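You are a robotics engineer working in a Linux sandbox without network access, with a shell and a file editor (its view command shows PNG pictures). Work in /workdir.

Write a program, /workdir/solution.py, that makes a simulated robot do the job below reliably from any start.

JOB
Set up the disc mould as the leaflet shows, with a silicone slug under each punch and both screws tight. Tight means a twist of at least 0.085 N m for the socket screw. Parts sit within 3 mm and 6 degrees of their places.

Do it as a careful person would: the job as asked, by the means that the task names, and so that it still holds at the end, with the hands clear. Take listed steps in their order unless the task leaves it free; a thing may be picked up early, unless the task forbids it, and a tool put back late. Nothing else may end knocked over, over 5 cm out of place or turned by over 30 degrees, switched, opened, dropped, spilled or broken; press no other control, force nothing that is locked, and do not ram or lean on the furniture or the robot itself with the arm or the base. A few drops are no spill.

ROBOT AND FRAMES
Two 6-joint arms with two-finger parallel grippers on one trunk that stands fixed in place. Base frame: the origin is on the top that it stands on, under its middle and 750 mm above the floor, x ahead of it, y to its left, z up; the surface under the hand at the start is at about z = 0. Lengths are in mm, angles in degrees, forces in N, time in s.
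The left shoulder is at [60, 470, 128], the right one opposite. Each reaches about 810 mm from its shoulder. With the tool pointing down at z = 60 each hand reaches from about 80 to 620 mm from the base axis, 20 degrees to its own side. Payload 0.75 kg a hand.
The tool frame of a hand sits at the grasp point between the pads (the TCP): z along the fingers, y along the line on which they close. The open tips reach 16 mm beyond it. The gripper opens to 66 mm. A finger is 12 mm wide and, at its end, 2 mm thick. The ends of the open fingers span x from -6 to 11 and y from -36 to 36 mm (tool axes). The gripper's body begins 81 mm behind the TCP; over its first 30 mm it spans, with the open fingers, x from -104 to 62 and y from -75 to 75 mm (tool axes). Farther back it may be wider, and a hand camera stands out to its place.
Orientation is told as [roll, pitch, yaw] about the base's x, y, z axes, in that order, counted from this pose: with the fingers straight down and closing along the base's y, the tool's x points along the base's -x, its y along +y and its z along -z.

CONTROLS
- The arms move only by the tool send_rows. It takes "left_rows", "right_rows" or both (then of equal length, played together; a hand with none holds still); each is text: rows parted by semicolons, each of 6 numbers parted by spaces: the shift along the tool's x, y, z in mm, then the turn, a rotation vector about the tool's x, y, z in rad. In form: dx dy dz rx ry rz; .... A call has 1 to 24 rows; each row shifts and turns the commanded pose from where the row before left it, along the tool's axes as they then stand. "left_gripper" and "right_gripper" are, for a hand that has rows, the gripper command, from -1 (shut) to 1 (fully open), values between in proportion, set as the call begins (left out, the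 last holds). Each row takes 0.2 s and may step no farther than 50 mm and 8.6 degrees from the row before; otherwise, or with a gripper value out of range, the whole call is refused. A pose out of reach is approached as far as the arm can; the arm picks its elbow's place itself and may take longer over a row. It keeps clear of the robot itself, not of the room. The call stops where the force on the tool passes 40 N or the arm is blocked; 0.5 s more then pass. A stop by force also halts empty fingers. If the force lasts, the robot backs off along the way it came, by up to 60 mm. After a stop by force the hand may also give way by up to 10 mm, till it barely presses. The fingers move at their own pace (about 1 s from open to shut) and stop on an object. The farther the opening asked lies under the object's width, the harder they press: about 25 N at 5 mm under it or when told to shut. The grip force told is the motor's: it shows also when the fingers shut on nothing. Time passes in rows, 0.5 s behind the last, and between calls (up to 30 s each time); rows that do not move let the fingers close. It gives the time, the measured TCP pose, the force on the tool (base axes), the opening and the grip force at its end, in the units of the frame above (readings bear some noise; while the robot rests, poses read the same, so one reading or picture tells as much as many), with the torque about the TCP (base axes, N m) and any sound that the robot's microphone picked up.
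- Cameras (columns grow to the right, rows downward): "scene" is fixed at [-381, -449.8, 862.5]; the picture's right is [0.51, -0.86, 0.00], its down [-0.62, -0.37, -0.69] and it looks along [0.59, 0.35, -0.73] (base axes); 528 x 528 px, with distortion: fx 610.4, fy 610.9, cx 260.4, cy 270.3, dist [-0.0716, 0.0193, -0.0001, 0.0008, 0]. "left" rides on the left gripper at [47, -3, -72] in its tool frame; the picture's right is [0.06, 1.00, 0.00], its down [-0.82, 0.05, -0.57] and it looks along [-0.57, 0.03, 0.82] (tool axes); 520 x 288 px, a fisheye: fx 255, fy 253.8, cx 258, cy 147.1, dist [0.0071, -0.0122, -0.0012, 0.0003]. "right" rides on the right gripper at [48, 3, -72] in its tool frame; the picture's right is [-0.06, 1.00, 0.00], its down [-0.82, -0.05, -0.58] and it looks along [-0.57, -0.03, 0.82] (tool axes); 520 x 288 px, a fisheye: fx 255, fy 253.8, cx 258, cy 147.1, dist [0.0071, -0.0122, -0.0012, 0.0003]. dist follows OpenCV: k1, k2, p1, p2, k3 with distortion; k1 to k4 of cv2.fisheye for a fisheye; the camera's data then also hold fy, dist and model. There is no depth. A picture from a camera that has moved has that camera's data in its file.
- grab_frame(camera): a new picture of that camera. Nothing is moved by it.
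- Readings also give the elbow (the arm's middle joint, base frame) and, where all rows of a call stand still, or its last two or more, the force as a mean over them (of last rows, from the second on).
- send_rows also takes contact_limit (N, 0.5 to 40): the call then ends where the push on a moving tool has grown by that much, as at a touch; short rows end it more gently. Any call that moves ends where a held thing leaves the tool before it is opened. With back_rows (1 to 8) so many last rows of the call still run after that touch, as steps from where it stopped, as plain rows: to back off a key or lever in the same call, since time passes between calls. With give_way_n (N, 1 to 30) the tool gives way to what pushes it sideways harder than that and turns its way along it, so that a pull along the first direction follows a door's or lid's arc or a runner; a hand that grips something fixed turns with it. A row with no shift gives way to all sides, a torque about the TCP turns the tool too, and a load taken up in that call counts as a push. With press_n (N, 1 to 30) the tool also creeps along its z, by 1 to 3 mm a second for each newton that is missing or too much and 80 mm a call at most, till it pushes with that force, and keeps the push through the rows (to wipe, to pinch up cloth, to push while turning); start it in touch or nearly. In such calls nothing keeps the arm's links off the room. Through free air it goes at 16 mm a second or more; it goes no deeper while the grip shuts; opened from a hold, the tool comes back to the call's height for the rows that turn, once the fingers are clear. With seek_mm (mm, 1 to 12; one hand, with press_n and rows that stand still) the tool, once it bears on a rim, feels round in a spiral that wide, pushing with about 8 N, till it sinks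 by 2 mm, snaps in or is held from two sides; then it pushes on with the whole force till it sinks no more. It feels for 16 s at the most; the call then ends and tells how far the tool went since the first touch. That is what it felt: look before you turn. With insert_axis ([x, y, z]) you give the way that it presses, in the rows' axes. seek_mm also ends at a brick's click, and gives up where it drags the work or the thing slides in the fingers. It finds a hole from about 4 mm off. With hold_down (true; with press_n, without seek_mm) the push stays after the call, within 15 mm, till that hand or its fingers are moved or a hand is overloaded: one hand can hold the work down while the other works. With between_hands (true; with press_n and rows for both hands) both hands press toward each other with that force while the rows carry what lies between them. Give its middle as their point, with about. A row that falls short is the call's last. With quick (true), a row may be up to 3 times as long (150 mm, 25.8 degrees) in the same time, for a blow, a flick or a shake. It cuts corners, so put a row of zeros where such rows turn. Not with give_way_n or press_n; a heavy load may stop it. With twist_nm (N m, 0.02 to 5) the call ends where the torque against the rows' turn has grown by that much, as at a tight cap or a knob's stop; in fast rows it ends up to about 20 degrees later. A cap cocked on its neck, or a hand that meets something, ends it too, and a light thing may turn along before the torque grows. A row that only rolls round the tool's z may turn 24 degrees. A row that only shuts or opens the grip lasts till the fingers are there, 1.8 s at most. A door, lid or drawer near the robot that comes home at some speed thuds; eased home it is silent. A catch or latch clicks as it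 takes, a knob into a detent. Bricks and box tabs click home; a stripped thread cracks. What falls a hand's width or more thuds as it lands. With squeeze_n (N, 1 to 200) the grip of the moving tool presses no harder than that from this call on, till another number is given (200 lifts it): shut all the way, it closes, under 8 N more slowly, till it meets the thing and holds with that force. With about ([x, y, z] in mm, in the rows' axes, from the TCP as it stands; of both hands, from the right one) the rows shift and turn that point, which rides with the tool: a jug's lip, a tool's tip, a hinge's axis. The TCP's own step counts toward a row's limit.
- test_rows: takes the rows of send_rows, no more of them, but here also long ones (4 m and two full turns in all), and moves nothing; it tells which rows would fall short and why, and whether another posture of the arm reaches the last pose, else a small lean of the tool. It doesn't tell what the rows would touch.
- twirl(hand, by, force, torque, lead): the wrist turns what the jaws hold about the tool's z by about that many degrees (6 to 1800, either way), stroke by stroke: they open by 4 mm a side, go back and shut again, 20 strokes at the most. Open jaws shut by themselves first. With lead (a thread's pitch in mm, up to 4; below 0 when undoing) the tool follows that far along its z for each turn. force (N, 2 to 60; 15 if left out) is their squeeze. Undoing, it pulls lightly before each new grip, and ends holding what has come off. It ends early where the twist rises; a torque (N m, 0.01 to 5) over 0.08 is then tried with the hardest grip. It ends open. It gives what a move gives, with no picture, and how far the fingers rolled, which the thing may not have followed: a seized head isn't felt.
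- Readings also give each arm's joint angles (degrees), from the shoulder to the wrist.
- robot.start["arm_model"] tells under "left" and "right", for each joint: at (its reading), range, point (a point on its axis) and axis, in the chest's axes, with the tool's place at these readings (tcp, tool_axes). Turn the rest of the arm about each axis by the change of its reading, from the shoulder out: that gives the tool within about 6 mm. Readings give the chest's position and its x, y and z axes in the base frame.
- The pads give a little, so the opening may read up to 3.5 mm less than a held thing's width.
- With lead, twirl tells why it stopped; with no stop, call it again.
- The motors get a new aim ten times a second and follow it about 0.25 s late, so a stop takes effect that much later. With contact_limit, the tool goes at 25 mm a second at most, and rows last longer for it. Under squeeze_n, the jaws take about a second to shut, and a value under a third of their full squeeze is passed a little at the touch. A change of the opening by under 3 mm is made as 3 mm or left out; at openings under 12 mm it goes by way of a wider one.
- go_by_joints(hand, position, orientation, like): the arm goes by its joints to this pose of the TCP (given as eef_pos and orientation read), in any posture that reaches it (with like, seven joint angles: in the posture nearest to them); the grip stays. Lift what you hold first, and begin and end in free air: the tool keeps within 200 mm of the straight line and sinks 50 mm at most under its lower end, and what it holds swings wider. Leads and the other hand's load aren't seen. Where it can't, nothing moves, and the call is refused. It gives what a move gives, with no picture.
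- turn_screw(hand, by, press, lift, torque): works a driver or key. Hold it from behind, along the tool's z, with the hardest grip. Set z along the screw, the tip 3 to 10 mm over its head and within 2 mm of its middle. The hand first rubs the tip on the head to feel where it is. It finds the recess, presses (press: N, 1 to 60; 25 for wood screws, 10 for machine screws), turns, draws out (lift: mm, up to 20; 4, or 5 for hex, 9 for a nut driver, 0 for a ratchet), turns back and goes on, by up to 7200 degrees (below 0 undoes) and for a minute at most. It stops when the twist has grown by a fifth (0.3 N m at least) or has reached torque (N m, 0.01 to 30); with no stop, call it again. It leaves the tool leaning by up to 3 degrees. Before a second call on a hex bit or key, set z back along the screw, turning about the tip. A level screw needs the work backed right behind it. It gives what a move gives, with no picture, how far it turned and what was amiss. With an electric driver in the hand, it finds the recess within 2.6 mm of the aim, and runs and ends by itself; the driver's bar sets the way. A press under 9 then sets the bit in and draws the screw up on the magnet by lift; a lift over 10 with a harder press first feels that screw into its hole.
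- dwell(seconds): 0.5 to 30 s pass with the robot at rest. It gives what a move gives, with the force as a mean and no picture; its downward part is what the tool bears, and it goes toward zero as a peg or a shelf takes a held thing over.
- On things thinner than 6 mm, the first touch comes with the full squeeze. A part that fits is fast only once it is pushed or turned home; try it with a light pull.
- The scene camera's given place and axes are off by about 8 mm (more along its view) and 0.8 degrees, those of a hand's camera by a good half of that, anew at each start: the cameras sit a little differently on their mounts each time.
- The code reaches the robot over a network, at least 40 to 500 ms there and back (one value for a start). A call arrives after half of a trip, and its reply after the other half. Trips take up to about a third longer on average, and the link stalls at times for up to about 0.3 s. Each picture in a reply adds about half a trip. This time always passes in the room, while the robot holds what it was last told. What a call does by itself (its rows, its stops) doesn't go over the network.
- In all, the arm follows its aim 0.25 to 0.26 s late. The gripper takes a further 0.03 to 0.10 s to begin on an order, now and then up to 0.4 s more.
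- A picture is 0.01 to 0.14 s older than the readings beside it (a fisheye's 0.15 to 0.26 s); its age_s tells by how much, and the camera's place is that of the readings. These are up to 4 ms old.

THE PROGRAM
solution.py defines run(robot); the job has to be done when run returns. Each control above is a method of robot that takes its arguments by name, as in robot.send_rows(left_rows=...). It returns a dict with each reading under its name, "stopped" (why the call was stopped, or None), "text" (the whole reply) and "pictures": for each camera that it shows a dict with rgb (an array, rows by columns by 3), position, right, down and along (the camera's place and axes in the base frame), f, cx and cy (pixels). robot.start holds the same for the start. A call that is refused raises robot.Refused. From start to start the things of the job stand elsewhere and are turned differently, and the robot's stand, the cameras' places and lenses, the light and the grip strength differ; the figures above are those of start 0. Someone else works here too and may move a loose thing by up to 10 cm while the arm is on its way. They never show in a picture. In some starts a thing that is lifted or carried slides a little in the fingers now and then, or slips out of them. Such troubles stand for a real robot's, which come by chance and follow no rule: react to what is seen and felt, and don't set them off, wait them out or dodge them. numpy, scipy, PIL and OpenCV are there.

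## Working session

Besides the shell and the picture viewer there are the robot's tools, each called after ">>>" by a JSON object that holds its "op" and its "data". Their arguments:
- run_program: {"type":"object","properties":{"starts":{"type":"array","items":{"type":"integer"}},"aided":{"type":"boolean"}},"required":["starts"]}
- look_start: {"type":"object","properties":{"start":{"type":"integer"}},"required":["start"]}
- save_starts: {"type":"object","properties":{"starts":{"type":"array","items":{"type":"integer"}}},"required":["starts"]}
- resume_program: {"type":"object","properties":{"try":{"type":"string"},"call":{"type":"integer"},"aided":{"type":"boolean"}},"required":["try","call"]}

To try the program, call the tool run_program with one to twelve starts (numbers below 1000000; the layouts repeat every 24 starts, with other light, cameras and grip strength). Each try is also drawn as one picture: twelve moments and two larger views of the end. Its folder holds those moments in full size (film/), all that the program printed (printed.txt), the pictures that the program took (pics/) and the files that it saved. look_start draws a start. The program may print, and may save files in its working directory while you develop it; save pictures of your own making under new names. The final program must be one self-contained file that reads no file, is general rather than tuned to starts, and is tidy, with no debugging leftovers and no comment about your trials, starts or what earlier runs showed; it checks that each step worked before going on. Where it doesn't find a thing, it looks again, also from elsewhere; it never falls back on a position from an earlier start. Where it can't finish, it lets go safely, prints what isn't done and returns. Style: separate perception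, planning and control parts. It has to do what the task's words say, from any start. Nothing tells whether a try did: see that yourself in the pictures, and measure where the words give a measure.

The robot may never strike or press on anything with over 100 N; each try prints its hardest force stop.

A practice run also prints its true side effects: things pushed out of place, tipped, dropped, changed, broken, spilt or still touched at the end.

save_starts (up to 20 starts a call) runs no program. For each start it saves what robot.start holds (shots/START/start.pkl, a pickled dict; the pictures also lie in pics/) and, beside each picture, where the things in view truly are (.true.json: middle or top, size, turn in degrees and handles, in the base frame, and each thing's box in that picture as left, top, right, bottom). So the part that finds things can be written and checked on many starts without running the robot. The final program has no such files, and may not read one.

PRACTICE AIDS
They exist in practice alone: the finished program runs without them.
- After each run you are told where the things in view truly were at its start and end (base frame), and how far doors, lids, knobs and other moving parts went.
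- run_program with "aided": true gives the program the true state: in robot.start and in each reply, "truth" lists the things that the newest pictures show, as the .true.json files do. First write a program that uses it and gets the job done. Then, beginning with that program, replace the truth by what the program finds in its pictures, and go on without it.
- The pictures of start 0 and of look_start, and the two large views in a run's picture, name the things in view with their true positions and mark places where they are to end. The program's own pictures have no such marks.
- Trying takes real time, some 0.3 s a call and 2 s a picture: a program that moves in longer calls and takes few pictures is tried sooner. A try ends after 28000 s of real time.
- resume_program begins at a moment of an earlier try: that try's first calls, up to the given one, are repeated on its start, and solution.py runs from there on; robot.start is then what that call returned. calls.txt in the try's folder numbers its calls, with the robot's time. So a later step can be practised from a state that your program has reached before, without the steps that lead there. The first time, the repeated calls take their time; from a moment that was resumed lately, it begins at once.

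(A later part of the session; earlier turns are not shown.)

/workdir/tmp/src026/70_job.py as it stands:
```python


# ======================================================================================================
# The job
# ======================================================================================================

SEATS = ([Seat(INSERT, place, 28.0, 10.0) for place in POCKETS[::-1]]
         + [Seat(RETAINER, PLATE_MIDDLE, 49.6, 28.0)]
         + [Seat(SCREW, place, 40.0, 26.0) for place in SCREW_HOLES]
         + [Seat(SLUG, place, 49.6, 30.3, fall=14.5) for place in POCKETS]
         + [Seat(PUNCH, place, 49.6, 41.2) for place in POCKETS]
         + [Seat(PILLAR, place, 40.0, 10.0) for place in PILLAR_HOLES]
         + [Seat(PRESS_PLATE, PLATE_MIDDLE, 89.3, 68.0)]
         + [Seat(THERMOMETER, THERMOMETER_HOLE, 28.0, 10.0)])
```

```bash
cd /workdir && cat dev/devlib.py dev/e11.py dev/off.py tmp/ff.py tmp/p1.py
```

```text
# ---- dev only ----
import pickle
np.set_printoptions(precision=2,suppress=True,linewidth=200)
LOG=[];TXT=[]
def note(*a): TXT.append('%4d '%(LOG[-1]['n'] if LOG else 0)+' '.join(str(x) for x in a))
class Spy:
    def __init__(s,robot): s._r=robot;s.start=robot.start;s.Refused=robot.Refused;s.last=robot.start;s.n=0;s.tag=''
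    def __getattr__(s,name):
        f=getattr(s._r,name)
        def g(**k):
            r=f(**k);s.n+=1
            if name=='grab_frame': LOG.append(dict(kind='pic',n=s.n,tag=s.tag,h=k['camera'],r=s.last,pic=r['pictures'][k['camera']],truth=r.get('truth')))
            else:
                rr={a:b for a,b in r.items() if a!='pictures'};LOG.append(dict(kind=name,n=s.n,k=k,r=rr,tag=s.tag))
                if name!='test_rows': s.last=rr
            return r
        return g
def dump(robot,**extra):
    pickle.dump(dict(log=LOG,start=robot.start,**extra),open('log.pkl','wb'));open('notes.txt','w').write('\n'.join(TXT)+'\n')
def tpose(t): return flat_pose(t['centre'][0],t['centre'][1],t['yaw'],t['foot_top_z'][0])
def nominal_mount(start,h):
    p=start['pictures'][h];return inv(read_pose(start,h))@pose(p['position'],Rotation.from_matrix(np.c_[p['right'],p['down'],p['along']]).as_matrix())
DEG=np.array([1,1,1,57.3,57.3,57.3])
NAMES={'cavity insert':INSERT,'retainer plate':RETAINER,'press plate':PRESS_PLATE,'brass punch':PUNCH,'silicone slug':SLUG,'socket screw':SCREW,'guide pillar':PILLAR,'stem thermometer':THERMOMETER,'mould bolster':BOLSTER}
def true_of(seat,bench):
    T=next((e['truth'] for e in LOG[::-1] if e['kind']=='pic'),None) or [];p=carry(bench.mould.pose,(*seat.place,0))
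    return [(t['foot_top_z'],t['tilt'],t['yaw']) for t in T if NAMES.get(t['name']) is seat.shape and norm(t['centre'][:2]-p[:2])<17]
def _fixed():
    d={k:v for k,v in globals().items() if isinstance(v,(Round,Block))}
    d.update({'seat%d'%k:m for k,m in enumerate(SEATS)});return d
CLASSES=lambda:{k:v for k,v in globals().items() if isinstance(v,type) and v.__module__==__name__}
def save_state(F,robot,name):
    ids={id(v):k for k,v in {**_fixed(),**CLASSES()}.items()};ids[id(robot)]='robot'
    class P(pickle.Pickler):
        def persistent_id(s,o): return ids.get(id(o))
    with open(name,'wb') as f:P(f).dump(F)
def load_state(robot,name):
    d={**_fixed(),**CLASSES(),'robot':robot}
    class U(pickle.Unpickler):
        def persistent_load(s,k): return d[k]
    return U(open(name,'rb')).load()
RESUME=None
def run(robot):
    import traceback
    robot=Spy(robot);F=Fitter(robot)
    def back(seat):
        h=F.at_work
        if h is None: return
        if not F.holds:
            F.held=None;h.set_opening(HANDLING[seat.shape].width+10,squeeze_n=200)
        h.rise(35);h.look()
    try:
        if RESUME: F=load_state(robot,'/workdir/runs/%s/state%d.pkl'%RESUME)
        else: F.survey();note('cal',[F.calibration.errors[h][:8] for h in SIDES]);note([(t.shape.name[:4],t.place[:2].round().tolist()) for t in F.bench.things()])
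        for k,seat in enumerate(SEATS):
            if RESUME and k<RESUME[1]: continue
            robot.tag='%d %s'%(k,seat.shape.name);note('==',robot.tag);save_state(F,robot,'state%d.pkl'%k)
            count=sum(s.shape is seat.shape for s in SEATS[k:])
            for attempt in range(4):
                try:
                    if not F.held:
                        if attempt or not F.bench.spares(seat.shape): F.search(seat.shape,count)
                        F.take(seat)
                    F.set_in(seat);F.check(seat);break
                except Trouble as e:
                    note('TROUBLE',type(e).__name__,e);print(robot.tag,str(e)[:70]);back(seat)
                    if F.held and isinstance(e,Moved): F.search_mould()
                    if F.held and isinstance(e,Askew):
                        if F.taken_from[2,3]>3: raise
                        F.put_down()
                    if 'in sight' in str(e): break
            if k==5:
                for m in [m for m in F.bench.mould.members if m.shape is SCREW]:
                    note('== tighten');save_state(F,robot,'state%d.pkl'%(50+(m.place[0]>0)))
                    try: F.tighten(m)
                    except Trouble as e: note('TROUBLE',e);print('tighten',str(e)[:60]);back(seat)
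            if k%3==2: dump(robot,cal=(F.calibration.errors,F.calibration.mounts))
        F.park()
    except Trouble as e: note('END',e);print('END',robot.tag,str(e)[:60])
    except Exception: note(traceback.format_exc());print('CRASH',robot.tag)
    finally: dump(robot,cal=(F.calibration.errors,F.calibration.mounts),B=F.bench.mould and F.bench.mould.pose)
"""offline helpers on top of the src modules"""
import glob,pickle,sys,time
sys.path.insert(0,'/workdir/tmp')
from mont import mont
for f in sorted(glob.glob('/workdir/src/[0-4]*.py')): exec(compile(open(f).read(),f,'exec'))
np.set_printoptions(precision=2,suppress=True,linewidth=200)
def loadlog(run): return pickle.load(open(f'/workdir/runs/{run}/log.pkl','rb'))
def readpose(r,h): return pose(r[h+'_eef_pos'],Rotation.from_euler('xyz',r[h+'_orientation'],degrees=True).as_matrix()@TOOL_DOWN)
ARMS={h:Arm(h) for h in('left','right')}
def mkpic(e):
    h=e['h'];p=Picture(e['pic'],h,ARMS[h].joints(readpose(e['r'],h)),e['r'][h+'_finger_gap']);p.raw=e['pic']['rgb'];p.tag=e['tag'];return p
def nominal(d,h):
    p=d['start']['pictures'][h];return inv(readpose(d['start'],h))@pose(p['position'],Rotation.from_matrix(np.c_[p['right'],p['down'],p['along']]).as_matrix())
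def canvas(p,s=2): return cv2.resize(p.raw[...,::-1].copy(),None,fx=s,fy=s,interpolation=cv2.INTER_CUBIC)
def dots(im,px,s=2,col=(0,255,255)):
    for u in px: cv2.circle(im,(int((u[0]+.5)*s),int((u[1]+.5)*s)),0 if s<4 else 1,col,-1)
    return im
def overlay(p,shape,cp,s=2,im=None,col=(0,255,255),blockers=()):
    return dots(canvas(p,s) if im is None else im,visible_edges(p,shape,cp,blockers)[1],s,col)
def crop(p,cp,shape,half=45,s=4,draw=True,blockers=()):
    c=p.project(carry(cp,[[0,0,shape.height*.7]]))[0];im=overlay(p,shape,cp,s,blockers=blockers) if draw else canvas(p,s)
    return cv2.getRectSubPix(im,(2*half*s,2*half*s),(float(c[0]*s),float(c[1]*s)))
def alltruth(d):
    T={}
    for t in d['start']['truth']+[t for e in d['log'] for t in (e.get('truth') or [])]: T[(t['name'],tuple(t['centre']))]=t
    return list(T.values())
def tpose(t): return flat_pose(t['centre'][0],t['centre'][1],t['yaw'],t['foot_top_z'][0])
def loadrun(run):
    d=loadlog(run);cal=Calibration(ARMS)
    if 'cal' in d: cal.errors,cal.mounts=d['cal']
    pics=[mkpic(e) for e in d['log'] if e['kind']=='pic']
    for p,e in zip(pics,[e for e in d['log'] if e['kind']=='pic']):
        p.n=e.get('n');p.truth=e.get('truth')
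        if p.side in cal.mounts:p.mask_fingers(cal.mount(p.side))
    return d,cal,pics
def load6(run):
    d=loadlog(run);cal=Calibration(ARMS);c,lm=pickle.load(open(f'/workdir/tmp/cal_{run}.pkl','rb'))
    for h in c:cal.errors[h],cal.mounts[h]=c[h]
    pics=[mkpic(e) for e in d['log'] if e['kind']=='pic']
    for p in pics:p.mask_fingers(cal.mount(p.side))
    return d,cal,pics,lm
def rect(p,C,o,ax,ay,xr,yr,s=2,grid=50):
    X,Y=np.meshgrid(np.arange(xr[0],xr[1],1/s),np.arange(yr[1],yr[0],-1/s));W=np.array(o)+X[...,None]*np.array(ax)+Y[...,None]*np.array(ay)
    px=p.project(carry(inv(C),W));im=cv2.remap(p.raw[...,::-1].copy(),px[...,0].astype('f'),px[...,1].astype('f'),1)
    if grid:
        for x in range(-1000,1000,grid):
            for y in range(-1000,1000,grid):
                u,v=int((x-xr[0])*s),int((yr[1]-y)*s)
                if 0<=u<im.shape[1] and 0<=v<im.shape[0]:cv2.circle(im,(u,v),2 if x and y else 3,(0,255,255) if x and y else (0,0,255),-1)
    return im
# usage: ff.py RUN a b shape : search for fallen parts in pictures a..b, with the others taken from the truth
exec(open('/workdir/dev/off.py').read())
exec(open('/workdir/src/70_job.py').read().split('def run')[0])
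def note(*a): print(*a)
DEG=1
NAMES={'cavity insert':INSERT,'retainer plate':RETAINER,'press plate':PRESS_PLATE,'brass punch':PUNCH,'silicone slug':SLUG,'socket screw':SCREW,'guide pillar':PILLAR,'stem thermometer':THERMOMETER,'mould bolster':BOLSTER,'pin holder':RACK}
run,a,b=sys.argv[1],int(sys.argv[2]),int(sys.argv[3])
d,cal,pics=loadrun(run);ps=[p for p in pics if a<=p.n<=b];print([p.n for p in ps])
T={(t['name'],tuple(t['centre'])):t for p in ps for t in p.truth}
print([(t['name'],t['centre'],t['tilt']) for t in T.values() if t['tilt']>30])
for nm in sys.argv[4:]:
    shape=globals()[nm];bn=Bench(cal)
    bn.find_leaflet([p for p in pics if p.n<=80])
    bn.loose=[Thing(NAMES[t['name']],tpose(t)) for t in T.values() if t['name'] in NAMES and t['tilt']<30 and (NAMES[t['name']] is not shape or t['foot_top_z'][0]>2)]
    if not any(t.shape is RACK for t in bn.loose): bn.find_rack([p for p in pics if p.n<=80 and p.side=='right']);bn.racked[1:]=[]
    bn.find_key([p for p in pics if p.n<=80 and p.side=='right'])
    t0=time.time();bn.candidates(shape,ps,True);print(time.time()-t0)
exec(open('/workdir/dev/off.py').read())
exec(open('/workdir/src/70_job.py').read())
import json
def note(*a): pass
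NAMES={'cavity insert':INSERT,'retainer plate':RETAINER,'press plate':PRESS_PLATE,'brass punch':PUNCH,'silicone slug':SLUG,'socket screw':SCREW,'guide pillar':PILLAR,'stem thermometer':THERMOMETER,'mould bolster':BOLSTER}
def layout(n):
    T={}
    for f in glob.glob(f'/workdir/shots/{n}/pics/*.true.json'):
        for t in json.load(open(f))['things']:T[(t['name'],tuple(t['centre']))]=t
    return list(T.values())
for n in map(int,sys.argv[1:]):
    L=layout(n);b=Bench(Calibration(ARMS))
    for t in L:
        s=NAMES.get(t['name'])
        if s is BOLSTER: b.mould=Holder(BOLSTER,tpose(t),[Thing(BOLSTER,pose())])
        elif s in (INSERT,RETAINER,PRESS_PLATE,PUNCH,SLUG): b.loose.append(Thing(s,tpose(t)))
        elif 'rack' in t['name']: b.rack=Holder(RACK,tpose(t),b.racked)
    if not b.mould: print(n,'no mould');continue
    out=[]
    for seat in SEATS:
        if not b.spares(seat.shape): out.append('-');
        else:
            t0=time.time()
            try: g=plan_grasp(b,seat);out.append('%s%d'%(g.side[0],g.lean));b.forget(g.part)
            except Trouble as e: out.append('X')
        b.mould.members.append(Thing(seat.shape,seat.at(seat.home)))
    print(n,out, set(t['name'] for t in L)-set(NAMES))
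```

```bash
cd /workdir && ls runs | tail -40 | tr '\n' ' '; echo; sed -n 1,140p runs/026_start1/notes.txt | cut -c1-190
```

```text
014_start0 015_start0 016_start0 016_start7 017_start0 018_start0 019_start0 020_start0 021_start0 022_start0 023_start1 023_start10 023_start11 023_start12 023_start2 023_start3 023_start4 023_start5 023_start6 023_start7 023_start8 023_start9 024_start4 025_start4 026_start1 026_start10 026_start11 026_start12 026_start2 026_start3 026_start4 026_start5 026_start6 026_start7 026_start8 026_start9 027_start4 028_start4 029_start4 030_start4 
  54 bolster right 0.94 1.00 [169.26 -27.71] -97
  54 bolster right 0.94 0.83 [169.99 -30.42] -97
  54 bolster left 0.88 1.00 [159.8   -4.26] -94
  54 bolster left 0.88 0.85 [155.01  -2.27] -94
  54 bolster right 0.93 0.68 [170.09 -19.58] -97
  54 bolster right 0.88 0.53 [175.13 -34.96] -97
  54 cands rack [([227.0, -266.0], 0.74), ([221.0, -302.0], 0.21)]
  80 cands retainer plate [([91.0, 232.0], 1.11)]
  80 cands press plate [([201.0, 222.0], 1.42)]
  80 cands key's stand [([0.0, -213.0], 0.65), ([445.0, -80.0], 0.13)]
  80 cands insert [([17.0, 87.0], 1.73), ([-19.0, 186.0], 1.0), ([79.0, 351.0], 0.7)]
  80 cands punch [([70.0, -106.0], 2.4), ([96.0, -221.0], 1.41), ([82.0, -314.0], 1.0)]
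  80 cands slug [([223.0, -118.0], 1.83), ([161.0, -189.0], 1.69), ([149.0, -275.0], 1.32)]
  80 cal [array([-0.29, -0.22,  0.11,  1.52, -2.01,  0.5 ,  0.13,  0.03]), array([-0.7 , -0.69, -0.06,  1.38, -0.34, -4.29, -0.12,  0.3 ])]
  80 [('bols', [154.0, -20.0]), ('rack', [223.0, -269.0]), ('scre', [231.0, -169.0]), ('scre', [228.0, -211.0]), ('pill', [224.0, -259.0]), ('pill', [220.0, -308.0]), ('ther', [216.0, -366.0
  80 == 0 insert
  80  take insert left 0 255.0 [-19.27 186.19   0.  ]
  84   spare insert 0.78 1.00 [-0.56 -0.09 -0.04]
  86   spare insert 0.74 1.00 [ 0.17  0.14 -0.12]
  89   shut 24.0 25.5 [-0.43  0.39  1.18]
  91   held 0.70 0.76 [ 0.16 -0.01  0.04 -0.18 -0.79  0.  ] slid 0.70 [ 0.17 -0.01  0.03 -0.21 -0.82  0.  ] 24.0
  94   held 0.64 0.76 [ 0.08 -0.06  0.25  0.15 -0.62  0.  ] slid 0.64 [ 0.04 -0.07  0.35  0.16 -0.58  0.01] 24.0
  94   group bolster 0.84 0.32 [ 0.62  0.24 -0.11  0.02  0.09  0.03]
  94   target 0.84 0.32 [ 0. -0. -0.]
  96   held 0.64 0.77 [ 0.08 -0.04  0.27  0.24 -0.47  0.  ] slid 0.64 [ 0.04 -0.04  0.38  0.33 -0.44  0.01] 24.0
  96   group bolster 0.85 0.31 [-0.37  0.13 -0.32  0.02  0.04 -0.  ]
  96   target 0.85 0.31 [ 0.01 -0.    0.  ]
  96   peck (0, 0) [ 0.41 -0.23  8.03  0.31 -0.06  0.03]
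  97      gap 8.0 miss 1.2 down 3.0 lag -inf [ 0.72 -0.84  5.33] 3.3
  98      gap 5.3 miss 0.6 down 2.8 lag -0.2 [0.3  0.03 2.33] 2.2
  99      gap 2.3 miss 0.5 down 1.7 lag -2.3 [-0.39  1.08 -1.7 ] -1.3
 100      gap -1.7 miss 0.8 down 1.7 lag -0.6 [-0.32  1.1  -1.71] 2.0
 101      gap -1.7 miss 0.8 down 1.7 lag 1.0 [-0.21  0.63 -1.81] 1.9
 102      gap -1.8 miss 0.3 down 1.7 lag -1.4 [-0.68  1.38 -5.94] -2.1
 110      sunk 1.9 lag 4.0 5.7
 110   sunk to 9.9
 113   group bolster 0.78 0.56 [ 0.27  0.32 -0.3   0.17 -0.04 -0.05]
 113   check 0.65 0.55 [-0.18 -0.16  0.08 -0.11  0.19 -0.  ] [([10.0, 50.0], 0, -65.0)]
 115   group bolster 0.84 0.42 [ 0.53  0.27 -0.16 -0.19 -0.    0.03]
 115   check 0.80 0.49 [ 0.04 -0.05 -0.12 -0.05  0.04 -0.  ] [([10.0, 50.0], 0, -65.0)]
 115 == 1 insert
 115  take insert left 8 300.0 [17.13 87.22  0.  ]
 119   spare insert 0.75 1.00 [-2.53 -2.31 -0.03]
 121   spare insert 0.71 1.00 [-0.07  0.15 -0.19]
 127   shut 24.3 26.3 [-0.24 -0.04 -0.94]
 129   held 0.58 0.75 [-0.45  0.01 -0.04  0.23 -0.95 -0.05] slid 0.58 [-0.49  0.02  0.01  0.24 -1.07 -0.08] 24.3
 132   held 0.61 0.75 [-0.62 -0.04  0.32  0.16 -1.   -0.03] slid 0.61 [-0.71 -0.05  0.49  0.21 -0.94 -0.06] 24.3
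 132   group bolster 0.84 0.29 [ 0.21  0.36 -0.1   0.03  0.02  0.  ]
 132   target 0.84 0.33 [-0.  0. -0.]
 134   held 0.65 0.75 [-0.56  0.03  0.19 -0.14 -0.85  0.03] slid 0.66 [-0.61  0.03  0.28 -0.17 -0.85  0.05] 24.3
 134   group bolster 0.84 0.37 [-0.07 -0.19 -0.2   0.09 -0.01  0.04]
 134   target 0.83 0.34 [ 0.02 -0.    0.04]
 134   peck (0, 0) [-0.47 -0.5   8.87  0.18 -0.11 -0.13]
 135      gap 8.9 miss 1.4 down 3.0 lag -inf [ 0.75 -0.34  6.16] 1.7
 136      gap 6.2 miss 1.0 down 3.0 lag -0.7 [-0.35  0.07  2.52] 1.3
 137      gap 2.5 miss 0.7 down 0.0 lag -0.3 [-0.87  0.14  2.21] 2.1
 138      gap 2.2 miss 1.1 down 0.0 lag -1.0 [ 0.3  -0.09  1.63] 1.7
 139      gap 1.6 miss 0.3 down 1.7 lag 0.4 [ 0.72 -0.86  1.35] 2.9
 140      gap 1.3 miss 0.9 down 0.0 lag -1.6 [ 0.23  1.53 -0.92] -0.7
 141      gap -0.9 miss 1.4 down 0.0 lag -1.8 [ 0.23  1.53 -0.92] 1.9
 142      gap -0.9 miss 1.4 down 0.0 lag -1.9 [ 0.12  1.43 -1.02] 0.4
 143      gap -1.0 miss 1.2 down 0.0 lag -2.2 [-0.48 -0.04 -1.2 ] 0.9
 144      gap -1.2 miss 0.5 down 1.7 lag -1.3 [-0.18 -0.55 -2.  ] 1.6
 145      gap -2.0 miss 1.0 down 1.7 lag -2.8 [-0.21  0.15 -5.23] -0.9
 153      sunk 2.2 lag 2.2 10.6
 153   sunk to 10.2
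 156   group bolster 0.82 0.70 [-0.01  0.22 -0.15  0.16 -0.16 -0.11]
 156   check 0.76 0.53 [-0.02 -0.01 -0.09 -0.25  0.03 -0.  ] [([10.0, 50.0], 0, -102.0)]
 158   group bolster 0.83 0.38 [-0.14 -0.   -0.17 -0.23 -0.06 -0.  ]
 158   check 0.80 0.53 [ 0.07 -0.04 -0.32  0.03  0.14  0.  ] [([10.0, 50.0], 0, -102.0)]
 158 == 2 insert
 158  take insert left -16 285.0 [ 78.68 351.11   0.  ]
 162   spare insert 0.64 1.00 [0.39 0.92 0.04]
 164   spare insert 0.73 1.00 [-0.22  0.2   0.22]
 168   shut 24.0 26.7 [ 0.04  0.09 -0.18]
 170   held 0.75 0.80 [ 0.06 -0.06  0.08  0.14 -1.16  0.06] slid 0.75 [ 0.06 -0.07  0.1   0.25 -1.16  0.16] 24.0
 173   held 0.68 0.81 [ 0.05 -0.09  0.42 -0.24 -1.84 -0.11] slid 0.69 [-0.28 -0.07  1.31 -0.08 -1.7  -0.06] 24.0
 173   group bolster 0.86 0.61 [ 0.42  0.17 -0.4   0.07 -0.12  0.06]
 173   target 0.92 0.41 [ 0.06 -0.01  0.03]
 175   held 0.70 0.80 [ 0.03 -0.05  0.46 -0.26 -1.49 -0.12] slid 0.72 [-0.24 -0.02  1.23 -0.19 -1.39 -0.12] 24.0
 175   group bolster 0.86 0.60 [-0.22  0.23  0.1   0.19 -0.18 -0.04]
 175   target 0.92 0.37 [0.08 0.01 0.05]
 175   peck (0, 0) [-0.18 -1.08  9.21 -0.08  0.06  0.28]
 176      gap 9.2 miss 0.9 down 3.0 lag -inf [-0.52  1.    2.74] -0.5
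 177      gap 2.7 miss 1.6 down 0.0 lag 0.1 [-0.39  0.54  2.53] -0.1
 178      gap 2.5 miss 1.1 down 0.0 lag 0.2 [-0.29  0.54  2.43] 0.3
 179      gap 2.4 miss 1.1 down 0.0 lag 0.1 [-0.16 -0.3   2.13] -1.1
 180      gap 2.1 miss 0.3 down 1.7 lag 1.0 [ 0.06 -0.57  1.42] 0.3
 181      gap 1.4 miss 0.3 down 1.7 lag 2.2 [ 0.3  -2.18  0.92] 1.9
 182      gap 0.9 miss 1.9 down 0.0 lag 0.3 [ 0.03 -0.34 -0.17] -0.1
 183      gap -0.2 miss 0.4 down 1.7 lag 1.8 [ 0.01 -0.07 -0.37] 0.7
 184      gap -0.4 miss 0.1 down 1.7 lag 0.2 [-0.07  1.74 -3.65] -2.2
 192      sunk 2.2 lag 4.3 9.1
 192   sunk to 10.2
 195   group bolster 0.78 0.86 [ 0.43  0.12 -0.34 -0.13 -0.1  -0.06]
 195   check 0.69 1.00 [ 0.31 -0.05  1.12 -0.63 -0.43 -0.  ] [([10.0, 50.0], 0, -120.0)]
 197   group bolster 0.81 0.36 [ 0.22 -0.01 -0.45 -0.38  0.13  0.04]
 197   check 0.59 0.57 [-0.56  0.72  2.84 -0.09  1.96 -0.  ] [([10.0, 50.0], 0, -120.0)]
 197 == 3 retainer plate
 197  take retainer plate left 0 180.0 [ 92.46 231.03   0.  ]
 201   spare retainer plate 0.07 0.70 [-10.49   3.72   4.7 ]
 201 TROUBLE Moved the retainer plate is not where it was
 225 cands retainer plate [([33.0, 268.0], 1.01)]
 225  take retainer plate left 0 180.0 [ 32.97 267.91   0.  ]
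 229   spare retainer plate 0.93 0.70 [ 0.89  0.89 -0.05]
 231   spare retainer plate 0.92 0.71 [ 0.23 -0.26 -0.03]
 237   shut 49.5 26.1 [ 1.17  0.27 -1.45]
 239   held 0.92 0.69 [ 0.07  0.05  0.02 -0.33 -0.52  0.08] slid 0.92 [ 0.07  0.06  0.01 -0.41 -0.51  0.08] 49.5
 242   held 0.88 0.69 [ 0.11  0.03 -0.01 -0.14 -0.48  0.11] slid 0.88 [ 0.12  0.03 -0.02 -0.22 -0.47  0.12] 49.5
 242   group bolster 0.67 0.35 [ 0.37  0.1  -0.58 -0.01 -0.14  0.05]
 242   target 0.73 0.35 [ 0.22  0.27 -0.01]
 245   held 0.89 0.69 [ 0.15  0.04 -0.09 -0.16 -0.5   0.12] slid 0.89 [ 0.16  0.05 -0.1  -0.21 -0.49  0.13] 49.5
 245   group bolster 0.00 0.00 [ 0. -0.  0. -0.  0.  0.]
 245   peck (0, 0) [ 0.04 -0.96  8.63 -0.09 -0.16  0.07]
 246      gap 8.6 miss 0.3 down 3.0 lag -inf [-0.2  -0.48  5.22] 0.9
 247      gap 5.2 miss 0.5 down 2.7 lag 0.1 [-0.41 -0.32  2.6 ] 2.4
 248      gap 2.6 miss 0.5 down 1.7 lag -0.0 [-0.16  0.74  0.89] 1.8
 249      gap 0.9 miss 0.9 down 0.0 lag -0.6 [-0.05  0.4   0.3 ] 1.9
 250      gap 0.3 miss 0.5 down 1.7 lag -0.3 [-0.12  0.18 -1.09] 1.5
 251      gap -1.1 miss 0.1 down 1.7 lag -0.9 [ 0.18  0.87 -3.42] 0.4
 261      sunk 2.3 lag 3.2 10.5
 261   sunk to 28.3
 264   group bolster 0.76 0.77 [ 0.25  0.22 -0.53 -0.16 -0.08 -0.04]
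 264   check 0.90 0.42 [0.13 0.21 0.01 0.13 0.12 0.09] [([28.0, 40.0], 0, -93.0)]
 266   group bolster 0.79 0.54 [-0.16  0.77 -0.23  0.59 -0.14  0.03]
 266   check 0.93 0.29 [-0.17  0.19  0.34 -0.43  0.28  0.08] [([28.0, 40.0], 0, -93.0)]
 266 == 4 screw
 268  take screw right 0 60.0 [ 231.01 -169.38   13.  ]
 272   group rack 0.89 0.23 [ 0.08  1.63  1.7   0.17 -0.21  0.11]
 272   spare screw 0.84 0.69 [-0.12  0.16 -0.  ]
 274   spare screw 0.78 0.67 [-0.31 -0.32  0.05]
 279   shut 8.4 26.5 [-0.18 -0.04  1.82]
 281   held 0.78 0.63 [-0.62 -0.13 -0.17  0.29 -0.94  0.  ] slid 0.78 [-0.41 -0.13 -0.64  0.43 -1.19  0.01] 8.4
 284   held 0.74 0.63 [-0.75 -0.12 -0.24  0.35 -0.42  0.  ] slid 0.75 [ 1.93  0.   -1.94  0.76 -6.44 -0.  ] 8.4
 284   group bolster 0.80 0.28 [-1.44  0.52  0.9   0.4  -0.04 -0.19]
 284   target 0.95 0.22 [-0.04  0.16 -0.03]
 286   held 0.73 0.63 [-0.7  -0.14 -0.26  0.29  0.33  0.  ] slid 0.74 [-0.25 -0.13 -1.22  0.42  0.02  0.01] 8.4
 286   group bolster 0.79 0.24 [ 0.84 -0.05  0.32  0.45 -0.01 -0.2 ]
 286   target 0.94 0.18 [ 0.03  0.15 -0.05]
 286   peck (0, 0) [ 0.71  0.49  8.3  -0.73  0.06  0.09]
```

View /workdir/start0/pics/000_scene.png

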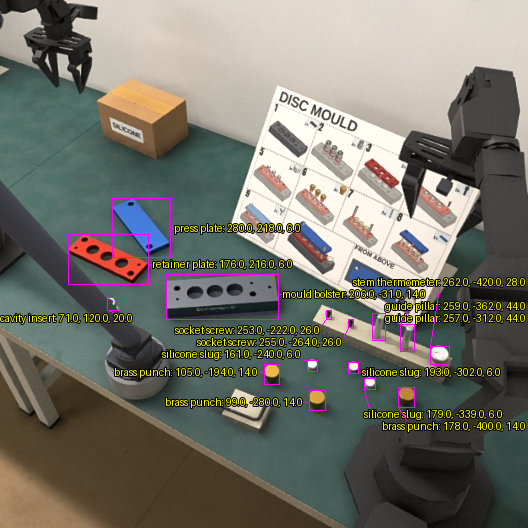

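```bash
cd /workdir && sed -n 140,420p runs/026_start1/notes.txt | grep -v "group\|target\|  gap" | cut -c1-170
```

```text
 286   peck (0, 0) [ 0.71  0.49  8.3  -0.73  0.06  0.09]
 301      sunk 1.9 lag 3.5 11.4
 301   sunk to 25.9
 304   check 0.90 0.70 [ 0.12 -0.01  0.42  0.18  0.23 -0.  ] [([26.0, 52.0], 0, -75.0)]
 306   check 0.84 0.65 [ 0.1  -0.07 -0.15  0.1   0.17 -0.  ] [([26.0, 52.0], 0, -75.0)]
 306 == 5 screw
 306  take screw right 0 60.0 [ 227.73 -211.25   13.  ]
 310   spare screw 0.84 0.70 [-0.15  0.19  0.  ]
 312   spare screw 0.76 0.67 [0.11 0.12 0.03]
 318   shut 8.4 26.4 [-0.71 -0.39 -0.57]
 320   held 0.76 0.63 [-0.23 -0.24 -0.01  0.77 -1.79  0.04] slid 0.77 [ 0.04 -0.16 -0.52  1.38 -2.33  0.08] 8.4
 323   held 0.73 0.64 [-0.23 -0.19 -0.06  0.87 -1.64  0.03] slid 0.74 [ 0.2  -0.1  -0.89  1.43 -2.23  0.05] 8.4
 325   held 0.69 0.63 [-0.23 -0.21 -0.03  0.75 -0.81  0.03] slid 0.72 [ 0.22 -0.21  0.78  0.19 13.43  0.09] 8.4
 325   peck (0, 0) [ 0.48  0.71  9.5  -0.55  0.21 -0.01]
 338      sunk 1.9 lag 5.6 11.5
 338   sunk to 25.9
 341   check 0.88 0.72 [ 0.11  0.07 -0.06 -0.12  0.48 -0.  ] [([26.0, 52.0], 0, -130.0)]
 343   check 0.84 0.64 [ 0.14 -0.01 -0.51  0.26  0.35  0.  ] [([26.0, 52.0], 0, -130.0)]
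 343 == tighten
 346  turn left 41.86508724049742 -198.13491275950258
 349   screw 0.84 0.67 [ 0.23  0.18 -0.2 ] 26.0 [([26.0, 52.0], 0, -75.0)]
 355   stroke {'quick': True} (9.0, 25.8) 9.0 lag 0.63 turned 239 None
 361   stroke {'quick': True} (9.0, 25.7) 9.0 lag 0.49 turned 239 None
 366   stroke {'quick': True} (9.0, 25.6) 8.7 lag 0.24 turned 239 None
 373   stroke {'quick': True} (8.7, 26.2) 8.7 lag 0.51 turned 239 None
 378   stroke {'quick': True} (8.7, 25.8) 8.7 lag 0.57 turned 239 None
 383   screw 0.78 0.67 [0.16 0.15 0.01] 22.66666666666666 [([23.0, 49.0], 0, -176.0)]
 387   stroke {'quick': True} (8.7, 26.1) 8.7 lag 0.77 turned 239 None
 393   stroke {'quick': True} (8.4, 26.1) 8.4 lag 0.35 turned 239 None
 400   stroke {'quick': True} (8.4, 25.9) 8.4 lag 0.67 turned 239 None
 406   stroke {'quick': True} (8.4, 26.0) 8.4 lag 0.49 turned 239 None
 411   screw 0.83 0.46 [-0.03  0.03  0.3 ] 20.0 [([20.0, 46.0], 0, -51.0)]
 417   stroke {'twist_nm': 0.07} (8.4, 25.8) 8.7 lag -0.00 turned 32 stopped in row 6 (left hand): the torque grew by the amount asked; the commanded pose is n
 422   screw 0.88 0.46 [0.12 0.16 0.19] 20.0 [([20.0, 46.0], 0, -69.0)]
 426   stroke {} (8.7, 26.0) 9.0 lag 0.95 turned 239 None
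 431   screw 0.82 0.45 [0.11 0.12 0.29] 20.0 [([20.0, 46.0], 0, -75.0)]
 436   stroke {} (9.0, 26.1) 9.0 lag 0.84 turned 239 None
 441   screw 0.83 0.47 [0.13 0.15 0.22] 20.0 [([20.0, 46.0], 0, -77.0)]
 446   stroke {} (9.0, 25.9) 9.0 lag 0.83 turned 239 None
 451   screw 0.80 0.46 [0.08 0.09 0.23] 20.0 [([20.0, 46.0], 0, -79.0)]
 452 == tighten
 455  turn right 195.1618154490667 -44.838184550933306
 459   screw 0.76 0.68 [-0.16  0.03  0.19] 26.0 []
 464   stroke {'quick': True} (8.4, 26.0) 8.4 lag 0.33 turned 239 None
 469   stroke {'quick': True} (8.4, 25.7) 8.4 lag 0.45 turned 239 None
 475   stroke {'quick': True} (8.4, 26.3) 8.4 lag 0.40 turned 239 None
 482   stroke {'quick': True} (8.4, 25.6) 8.4 lag 0.24 turned 239 None
 487   stroke {'quick': True} (8.4, 26.0) 8.4 lag 0.21 turned 239 None
 492   screw 0.73 0.68 [-0.12 -0.18  0.01] 22.66666666666666 []
 497   stroke {'quick': True} (8.4, 26.3) 8.4 lag 0.47 turned 239 None
 503   stroke {'quick': True} (8.4, 26.0) 8.4 lag 0.29 turned 239 None
 508   stroke {'quick': True} (8.4, 25.9) 8.4 lag 0.55 turned 239 None
 513   stroke {'quick': True} (8.4, 26.7) 8.4 lag 0.39 turned 239 None
 518   screw 0.73 0.48 [-0.19  0.01  0.14] 20.0 []
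 521   stroke {'twist_nm': 0.07} (8.4, 26.1) 8.7 lag 0.00 turned 48 stopped in row 7 (right hand): the torque grew by the amount asked; the commanded pose is 
 526   screw 0.79 0.47 [-0.17  0.01  0.12] 20.0 []
 531   stroke {} (9.0, 26.2) 9.0 lag 0.92 turned 239 None
 536   screw 0.74 0.47 [-0.21  0.02  0.17] 20.0 []
 541   stroke {} (9.0, 26.0) 9.0 lag 1.16 turned 239 None
 546   screw 0.68 0.47 [-0.21  0.04  0.18] 20.0 []
 552   stroke {} (9.0, 26.0) 9.0 lag 0.80 turned 239 None
 557   screw 0.73 0.48 [-0.18  0.04  0.14] 20.0 []
 558 == 6 slug
 558  take slug right 0 75.0 [ 161.33 -188.58    0.  ]
 562   spare slug 0.85 1.00 [ 1.38 -1.91 -0.05]
 564   spare slug 0.82 1.00 [-0.18 -0.07  0.  ]
 567   shut 14.4 25.8 [ 0.66 -0.08  0.87]
 569   held 0.72 0.54 [-0.36 -0.04 -0.02  0.11 -0.08 -0.  ] slid 0.72 [-0.42 -0.06  0.11  0.47 -0.15 -0.01] 14.4
 572   held 0.76 0.54 [-0.31 -0.11 -0.08  0.12 -0.24 -0.  ] slid 0.88 [  3.37  -0.11  -5.77   0.42 -18.51  -0.01] 14.4
 574   held 0.77 0.54 [-0.33 -0.13 -0.19  0.09 -0.16 -0.  ] slid 0.85 [  3.2   -0.16  -5.61   0.22 -17.82  -0.02] 14.4
 574   peck (0, 0) [ 1.32  1.04 10.64  0.4  -0.1  -0.14]
 586   held 0.81 0.56 [-0.39 -0.08  0.03  0.02 -0.29 -0.  ] slid 0.84 [  2.97   0.03  -5.05   0.08 -17.75   0.  ] 14.7
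 586   peck (0, 0) [-0.12 -0.2   6.12 -0.23  0.15 -0.29]
 601   held 0.78 0.56 [-0.34 -0.08 -0.08 -0.04  0.05 -0.  ] slid 0.85 [  3.26   0.02  -5.61   0.49 -18.15   0.  ] 14.7
 601   peck [0.85 0.85] [-0.32  3.34 10.81  0.33  0.06 -0.1 ]
 611      sunk 0.5 lag 4.2 8.1
 611   sunk to 43.3
 614   check 0.50 0.64 [-0.08  0.09 12.04 -0.05 -0.46  0.  ] [([30.0, 41.0], 0, -102.0)]
 616   check 0.50 0.61 [-0.51 -0.14 11.15 -0.04 -1.   -0.  ] [([30.0, 41.0], 0, -102.0)]
 616 == 7 slug
 616  take slug right 0 60.0 [ 222.88 -117.87    0.  ]
 620   spare slug 0.84 1.00 [1.27 0.09 0.02]
 622   spare slug 0.86 1.00 [-0.   -0.12  0.16]
 626   shut 14.7 25.7 [-0.09  1.24 -0.53]
 628   held 0.67 0.49 [-0.42 -0.07 -0.32  0.04 -0.28 -0.01] slid 0.82 [-0.5  -0.08 -0.64  0.27  8.54 -0.06] 14.7
 631   held 0.70 0.51 [-0.41 -0.09 -0.16  0.04  0.14 -0.02] slid 0.76 [  2.26  -0.04  -4.73   0.09 -17.35  -0.02] 14.7
 633   held 0.78 0.49 [-0.41 -0.04 -0.35  0.05 -0.42 -0.01] slid 0.86 [-0.59 -0.04 -0.45  0.08  8.39 -0.03] 14.7
 633   peck (0, 0) [-0.71  1.18  9.71  0.44 -0.2   0.2 ]
 646      sunk 2.4 lag 3.7 12.9
 646   sunk to 45.2
 649   check 0.53 0.65 [ 0.1   0.14 13.65 -0.16  0.16  0.  ] [([30.0, 41.0], 0, -84.0)]
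 651   check 0.57 0.62 [-0.3   0.39 11.84 -1.12 -0.44  0.  ] [([30.0, 41.0], 0, -84.0)]
 651 == 8 slug
 651  take slug right -16 120.0 [ 149.27 -275.49    0.  ]
 655   spare slug 0.97 1.00 [ 1.12 -1.65  0.04]
 657   spare slug 0.89 1.00 [ 0.13  0.15 -0.02]
 663   shut 14.7 26.4 [ 0.51 -0.95 -0.84]
 665   held 0.79 0.69 [ 0.03 -0.19 -0.18  0.12 -2.59  0.1 ] slid 0.90 [-4.34 -0.14  5.81 -0.11 -5.9   0.04] 14.7
 668   held 0.78 0.69 [ 0.25  0.02 -0.09  0.1  -2.69  0.04] slid 0.92 [-4.36 -0.13  5.86  0.03 -5.72  0.12] 14.7
 670   held 0.81 0.67 [ 0.19 -0.07 -0.23  0.07 -2.22  0.05] slid 0.89 [ 0.75 -0.07 -1.38  0.27 -3.72  0.23] 14.7
 670   peck (0, 0) [ 1.35  1.59 10.21 -0.22  0.11 -0.15]
 681   held 0.80 0.69 [ 0.37 -0.15 -0.36  0.16 -2.33  0.11] slid 0.93 [ 1.05 -0.12 -1.91  0.12 -3.99  0.18] 14.7
 681   peck (0, 0) [ 0.38  0.86  7.36  0.16 -0.07 -0.09]
 696   held 0.84 0.69 [ 0.27 -0.08 -0.28  0.08 -2.54  0.06] slid 0.92 [ 0.93 -0.08 -1.7   0.22 -4.01  0.21] 14.7
 696   peck [0.85 0.85] [ 0.46  1.05  9.17  0.39 -0.04 -0.12]
 710   held 0.72 0.61 [ 0.04  0.2   0.33 -0.09 -0.27 -0.09] slid 0.86 [-3.09 -0.09  2.8   0.22 -5.85  0.22] 14.7
 710   peck [-0.85  0.85] [-0.84 -1.38  7.26 -2.33  1.14  0.32]
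 721      sunk 3.3 lag 4.9 6.9
 721   sunk to 46.1
 724   check 0.00 0.00 [-0. -0.  0.  0.  0.  0.] [([30.0, 41.0], 0, -149.0)]
 726   check 0.60 0.51 [ 0.29 -0.17 12.38  0.43  0.65  0.  ] [([30.0, 41.0], 0, -149.0)]
 726 == 9 punch
 726  take punch right 0 90.0 [  70.32 -105.81    0.  ]
 730   spare punch 0.69 1.00 [ 0.82 -1.65  0.03]
 732   spare punch 0.65 1.00 [0.32 0.28 0.1 ]
 735   shut 23.7 25.7 [-0.16 -1.88 -0.09]
 737   held 0.85 0.69 [ 0.3  -0.09 -0.07  0.29 -2.54  0.04] slid 0.85 [ 0.33 -0.12 -0.15  0.6  -2.62  0.15] 23.7
 740   held 0.85 0.69 [ 0.26 -0.1  -0.13  0.06 -2.45  0.04] slid 0.85 [ 0.32 -0.11 -0.26  0.13 -2.55  0.14] 23.7
 742   held 0.79 0.69 [ 0.26 -0.1  -0.09  0.26 -2.49  0.04] slid 0.80 [ 0.32 -0.14 -0.22  0.65 -2.62  0.18] 23.7
 742   peck (0, 0) [ 0.44  0.4   8.64  0.18 -0.2  -0.18]
 756      sunk 2.5 lag 5.5 5.2
 756   sunk to 41.7
 759   check 0.85 1.00 [ 0.09 -0.12 -0.98 -0.18 -0.71  0.  ] [([41.0, 68.0], 0, -123.0)]
 761   check 0.77 0.67 [ 0.11 -0.23  1.19  1.73  0.55 -0.  ] [([41.0, 68.0], 0, -123.0)]
 761 == 10 punch
 761  take punch right -8 75.0 [  95.54 -221.29    0.  ]
 765   spare punch 0.79 1.00 [ 1.4  -1.57 -0.32]
 767   spare punch 0.76 1.00 [-0.03  0.1  -0.37]
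 770   shut 24.0 26.1 [-0.27 -0.29  0.92]
 772   held 0.88 0.73 [ 0.39  0.02 -0.91 -0.01 -2.08 -0.  ] slid 0.93 [ -1.85  -0.02   0.16  -0.26 -11.41  -0.08] 24.0
 775   held 0.77 0.73 [ 0.34  0.04 -0.72  0.01 -1.91 -0.  ] slid 0.82 [ 0.72  0.09 -1.81  0.24 -2.2   0.06] 24.0
```

```bash
cd /workdir && ls shots | tr '\n' ' '; python - <<'E'
import json,glob
for n in range(24):
    T={}
    for f in glob.glob(f'shots/{n}/pics/*.true.json'):
        for t in json.load(open(f))['things']:T[(t['name'],tuple(t['centre']))]=t
    names=set(k[0] for k in T)
    print(n,[(t['name'],t['centre'],t['yaw'],t.get('size')) for t in T.values() if t['name'] not in ('cavity insert','retainer plate','press plate','brass punch','silicone slug','socket screw','guide pillar','stem thermometer')])
E
```

```text
0 1 10 11 12 13 14 15 16 17 18 19 2 20 21 22 23 3 4 5 6 7 8 9 0 [('mould bolster', [206.0, -31.0, 14.0], -53.0, [200.0, 66.0, 28.0])]
1 [('mould bolster', [148.0, -19.0, 14.0], -93.0, [200.0, 66.0, 28.0])]
2 [('mould bolster', [136.0, -58.0, 14.0], -81.0, [200.0, 66.0, 28.0])]
3 [('mould bolster', [152.0, -58.0, 14.0], -79.0, [200.0, 66.0, 28.0])]
4 [('mould bolster', [190.0, -39.0, 14.0], -77.0, [200.0, 66.0, 28.0])]
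5 [('mould bolster', [213.0, -67.0, 14.0], -90.0, [200.0, 66.0, 28.0])]
6 [('mould bolster', [151.0, -43.0, 14.0], -76.0, [200.0, 66.0, 28.0])]
7 [('mould bolster', [140.0, -82.0, 14.0], -120.0, [200.0, 66.0, 28.0])]
8 [('mould bolster', [166.0, 29.0, 14.0], -88.0, [200.0, 66.0, 28.0])]
9 [('mould bolster', [165.0, -73.0, 14.0], -124.0, [200.0, 66.0, 28.0])]
10 [('mould bolster', [165.0, -27.0, 14.0], -94.0, [200.0, 66.0, 28.0])]
11 [('mould bolster', [202.0, -65.0, 14.0], -92.0, [200.0, 66.0, 28.0])]
12 [('mould bolster', [138.0, -34.0, 14.0], -104.0, [200.0, 66.0, 28.0])]
13 [('mould bolster', [150.0, -20.0, 14.0], -114.0, [200.0, 66.0, 28.0])]
14 [('mould bolster', [178.0, -20.0, 14.0], -81.0, [200.0, 66.0, 28.0])]
15 [('mould bolster', [111.0, -19.0, 14.0], -92.0, [200.0, 66.0, 28.0])]
16 [('mould bolster', [209.0, 2.0, 14.0], -79.0, [200.0, 66.0, 28.0])]
17 [('mould bolster', [179.0, -46.0, 14.0], -68.0, [200.0, 66.0, 28.0])]
18 [('mould bolster', [164.0, 2.0, 14.0], -77.0, [200.0, 66.0, 28.0])]
19 [('mould bolster', [161.0, -43.0, 14.0], -74.0, [200.0, 66.0, 28.0])]
20 [('mould bolster', [191.0, -20.0, 14.0], -66.0, [200.0, 66.0, 28.0])]
21 [('mould bolster', [165.0, 15.0, 14.0], -63.0, [200.0, 66.0, 28.0])]
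22 [('mould bolster', [155.0, -55.0, 14.0], -115.0, [200.0, 66.0, 28.0])]
23 [('mould bolster', [208.0, -33.0, 14.0], -88.0, [200.0, 66.0, 28.0])]
```

```bash
cd /workdir && ls shots/3/pics; python - <<'E'
import cv2,numpy as np,glob
ims=[cv2.resize(cv2.imread(glob.glob(f'shots/{n}/pics/*scene.png')[0])[40:480],None,fx=.62,fy=.62,interpolation=cv2.INTER_AREA) for n in range(24)]
cv2.imwrite('tmp/v.png',np.vstack([np.hstack(ims[k:k+6]) for k in range(0,24,6)]))
E
```

```text
000_left.json
000_left.png
000_left.true.json
000_right.json
000_right.png
000_right.true.json
000_scene.json
000_scene.png
000_scene.true.json
```

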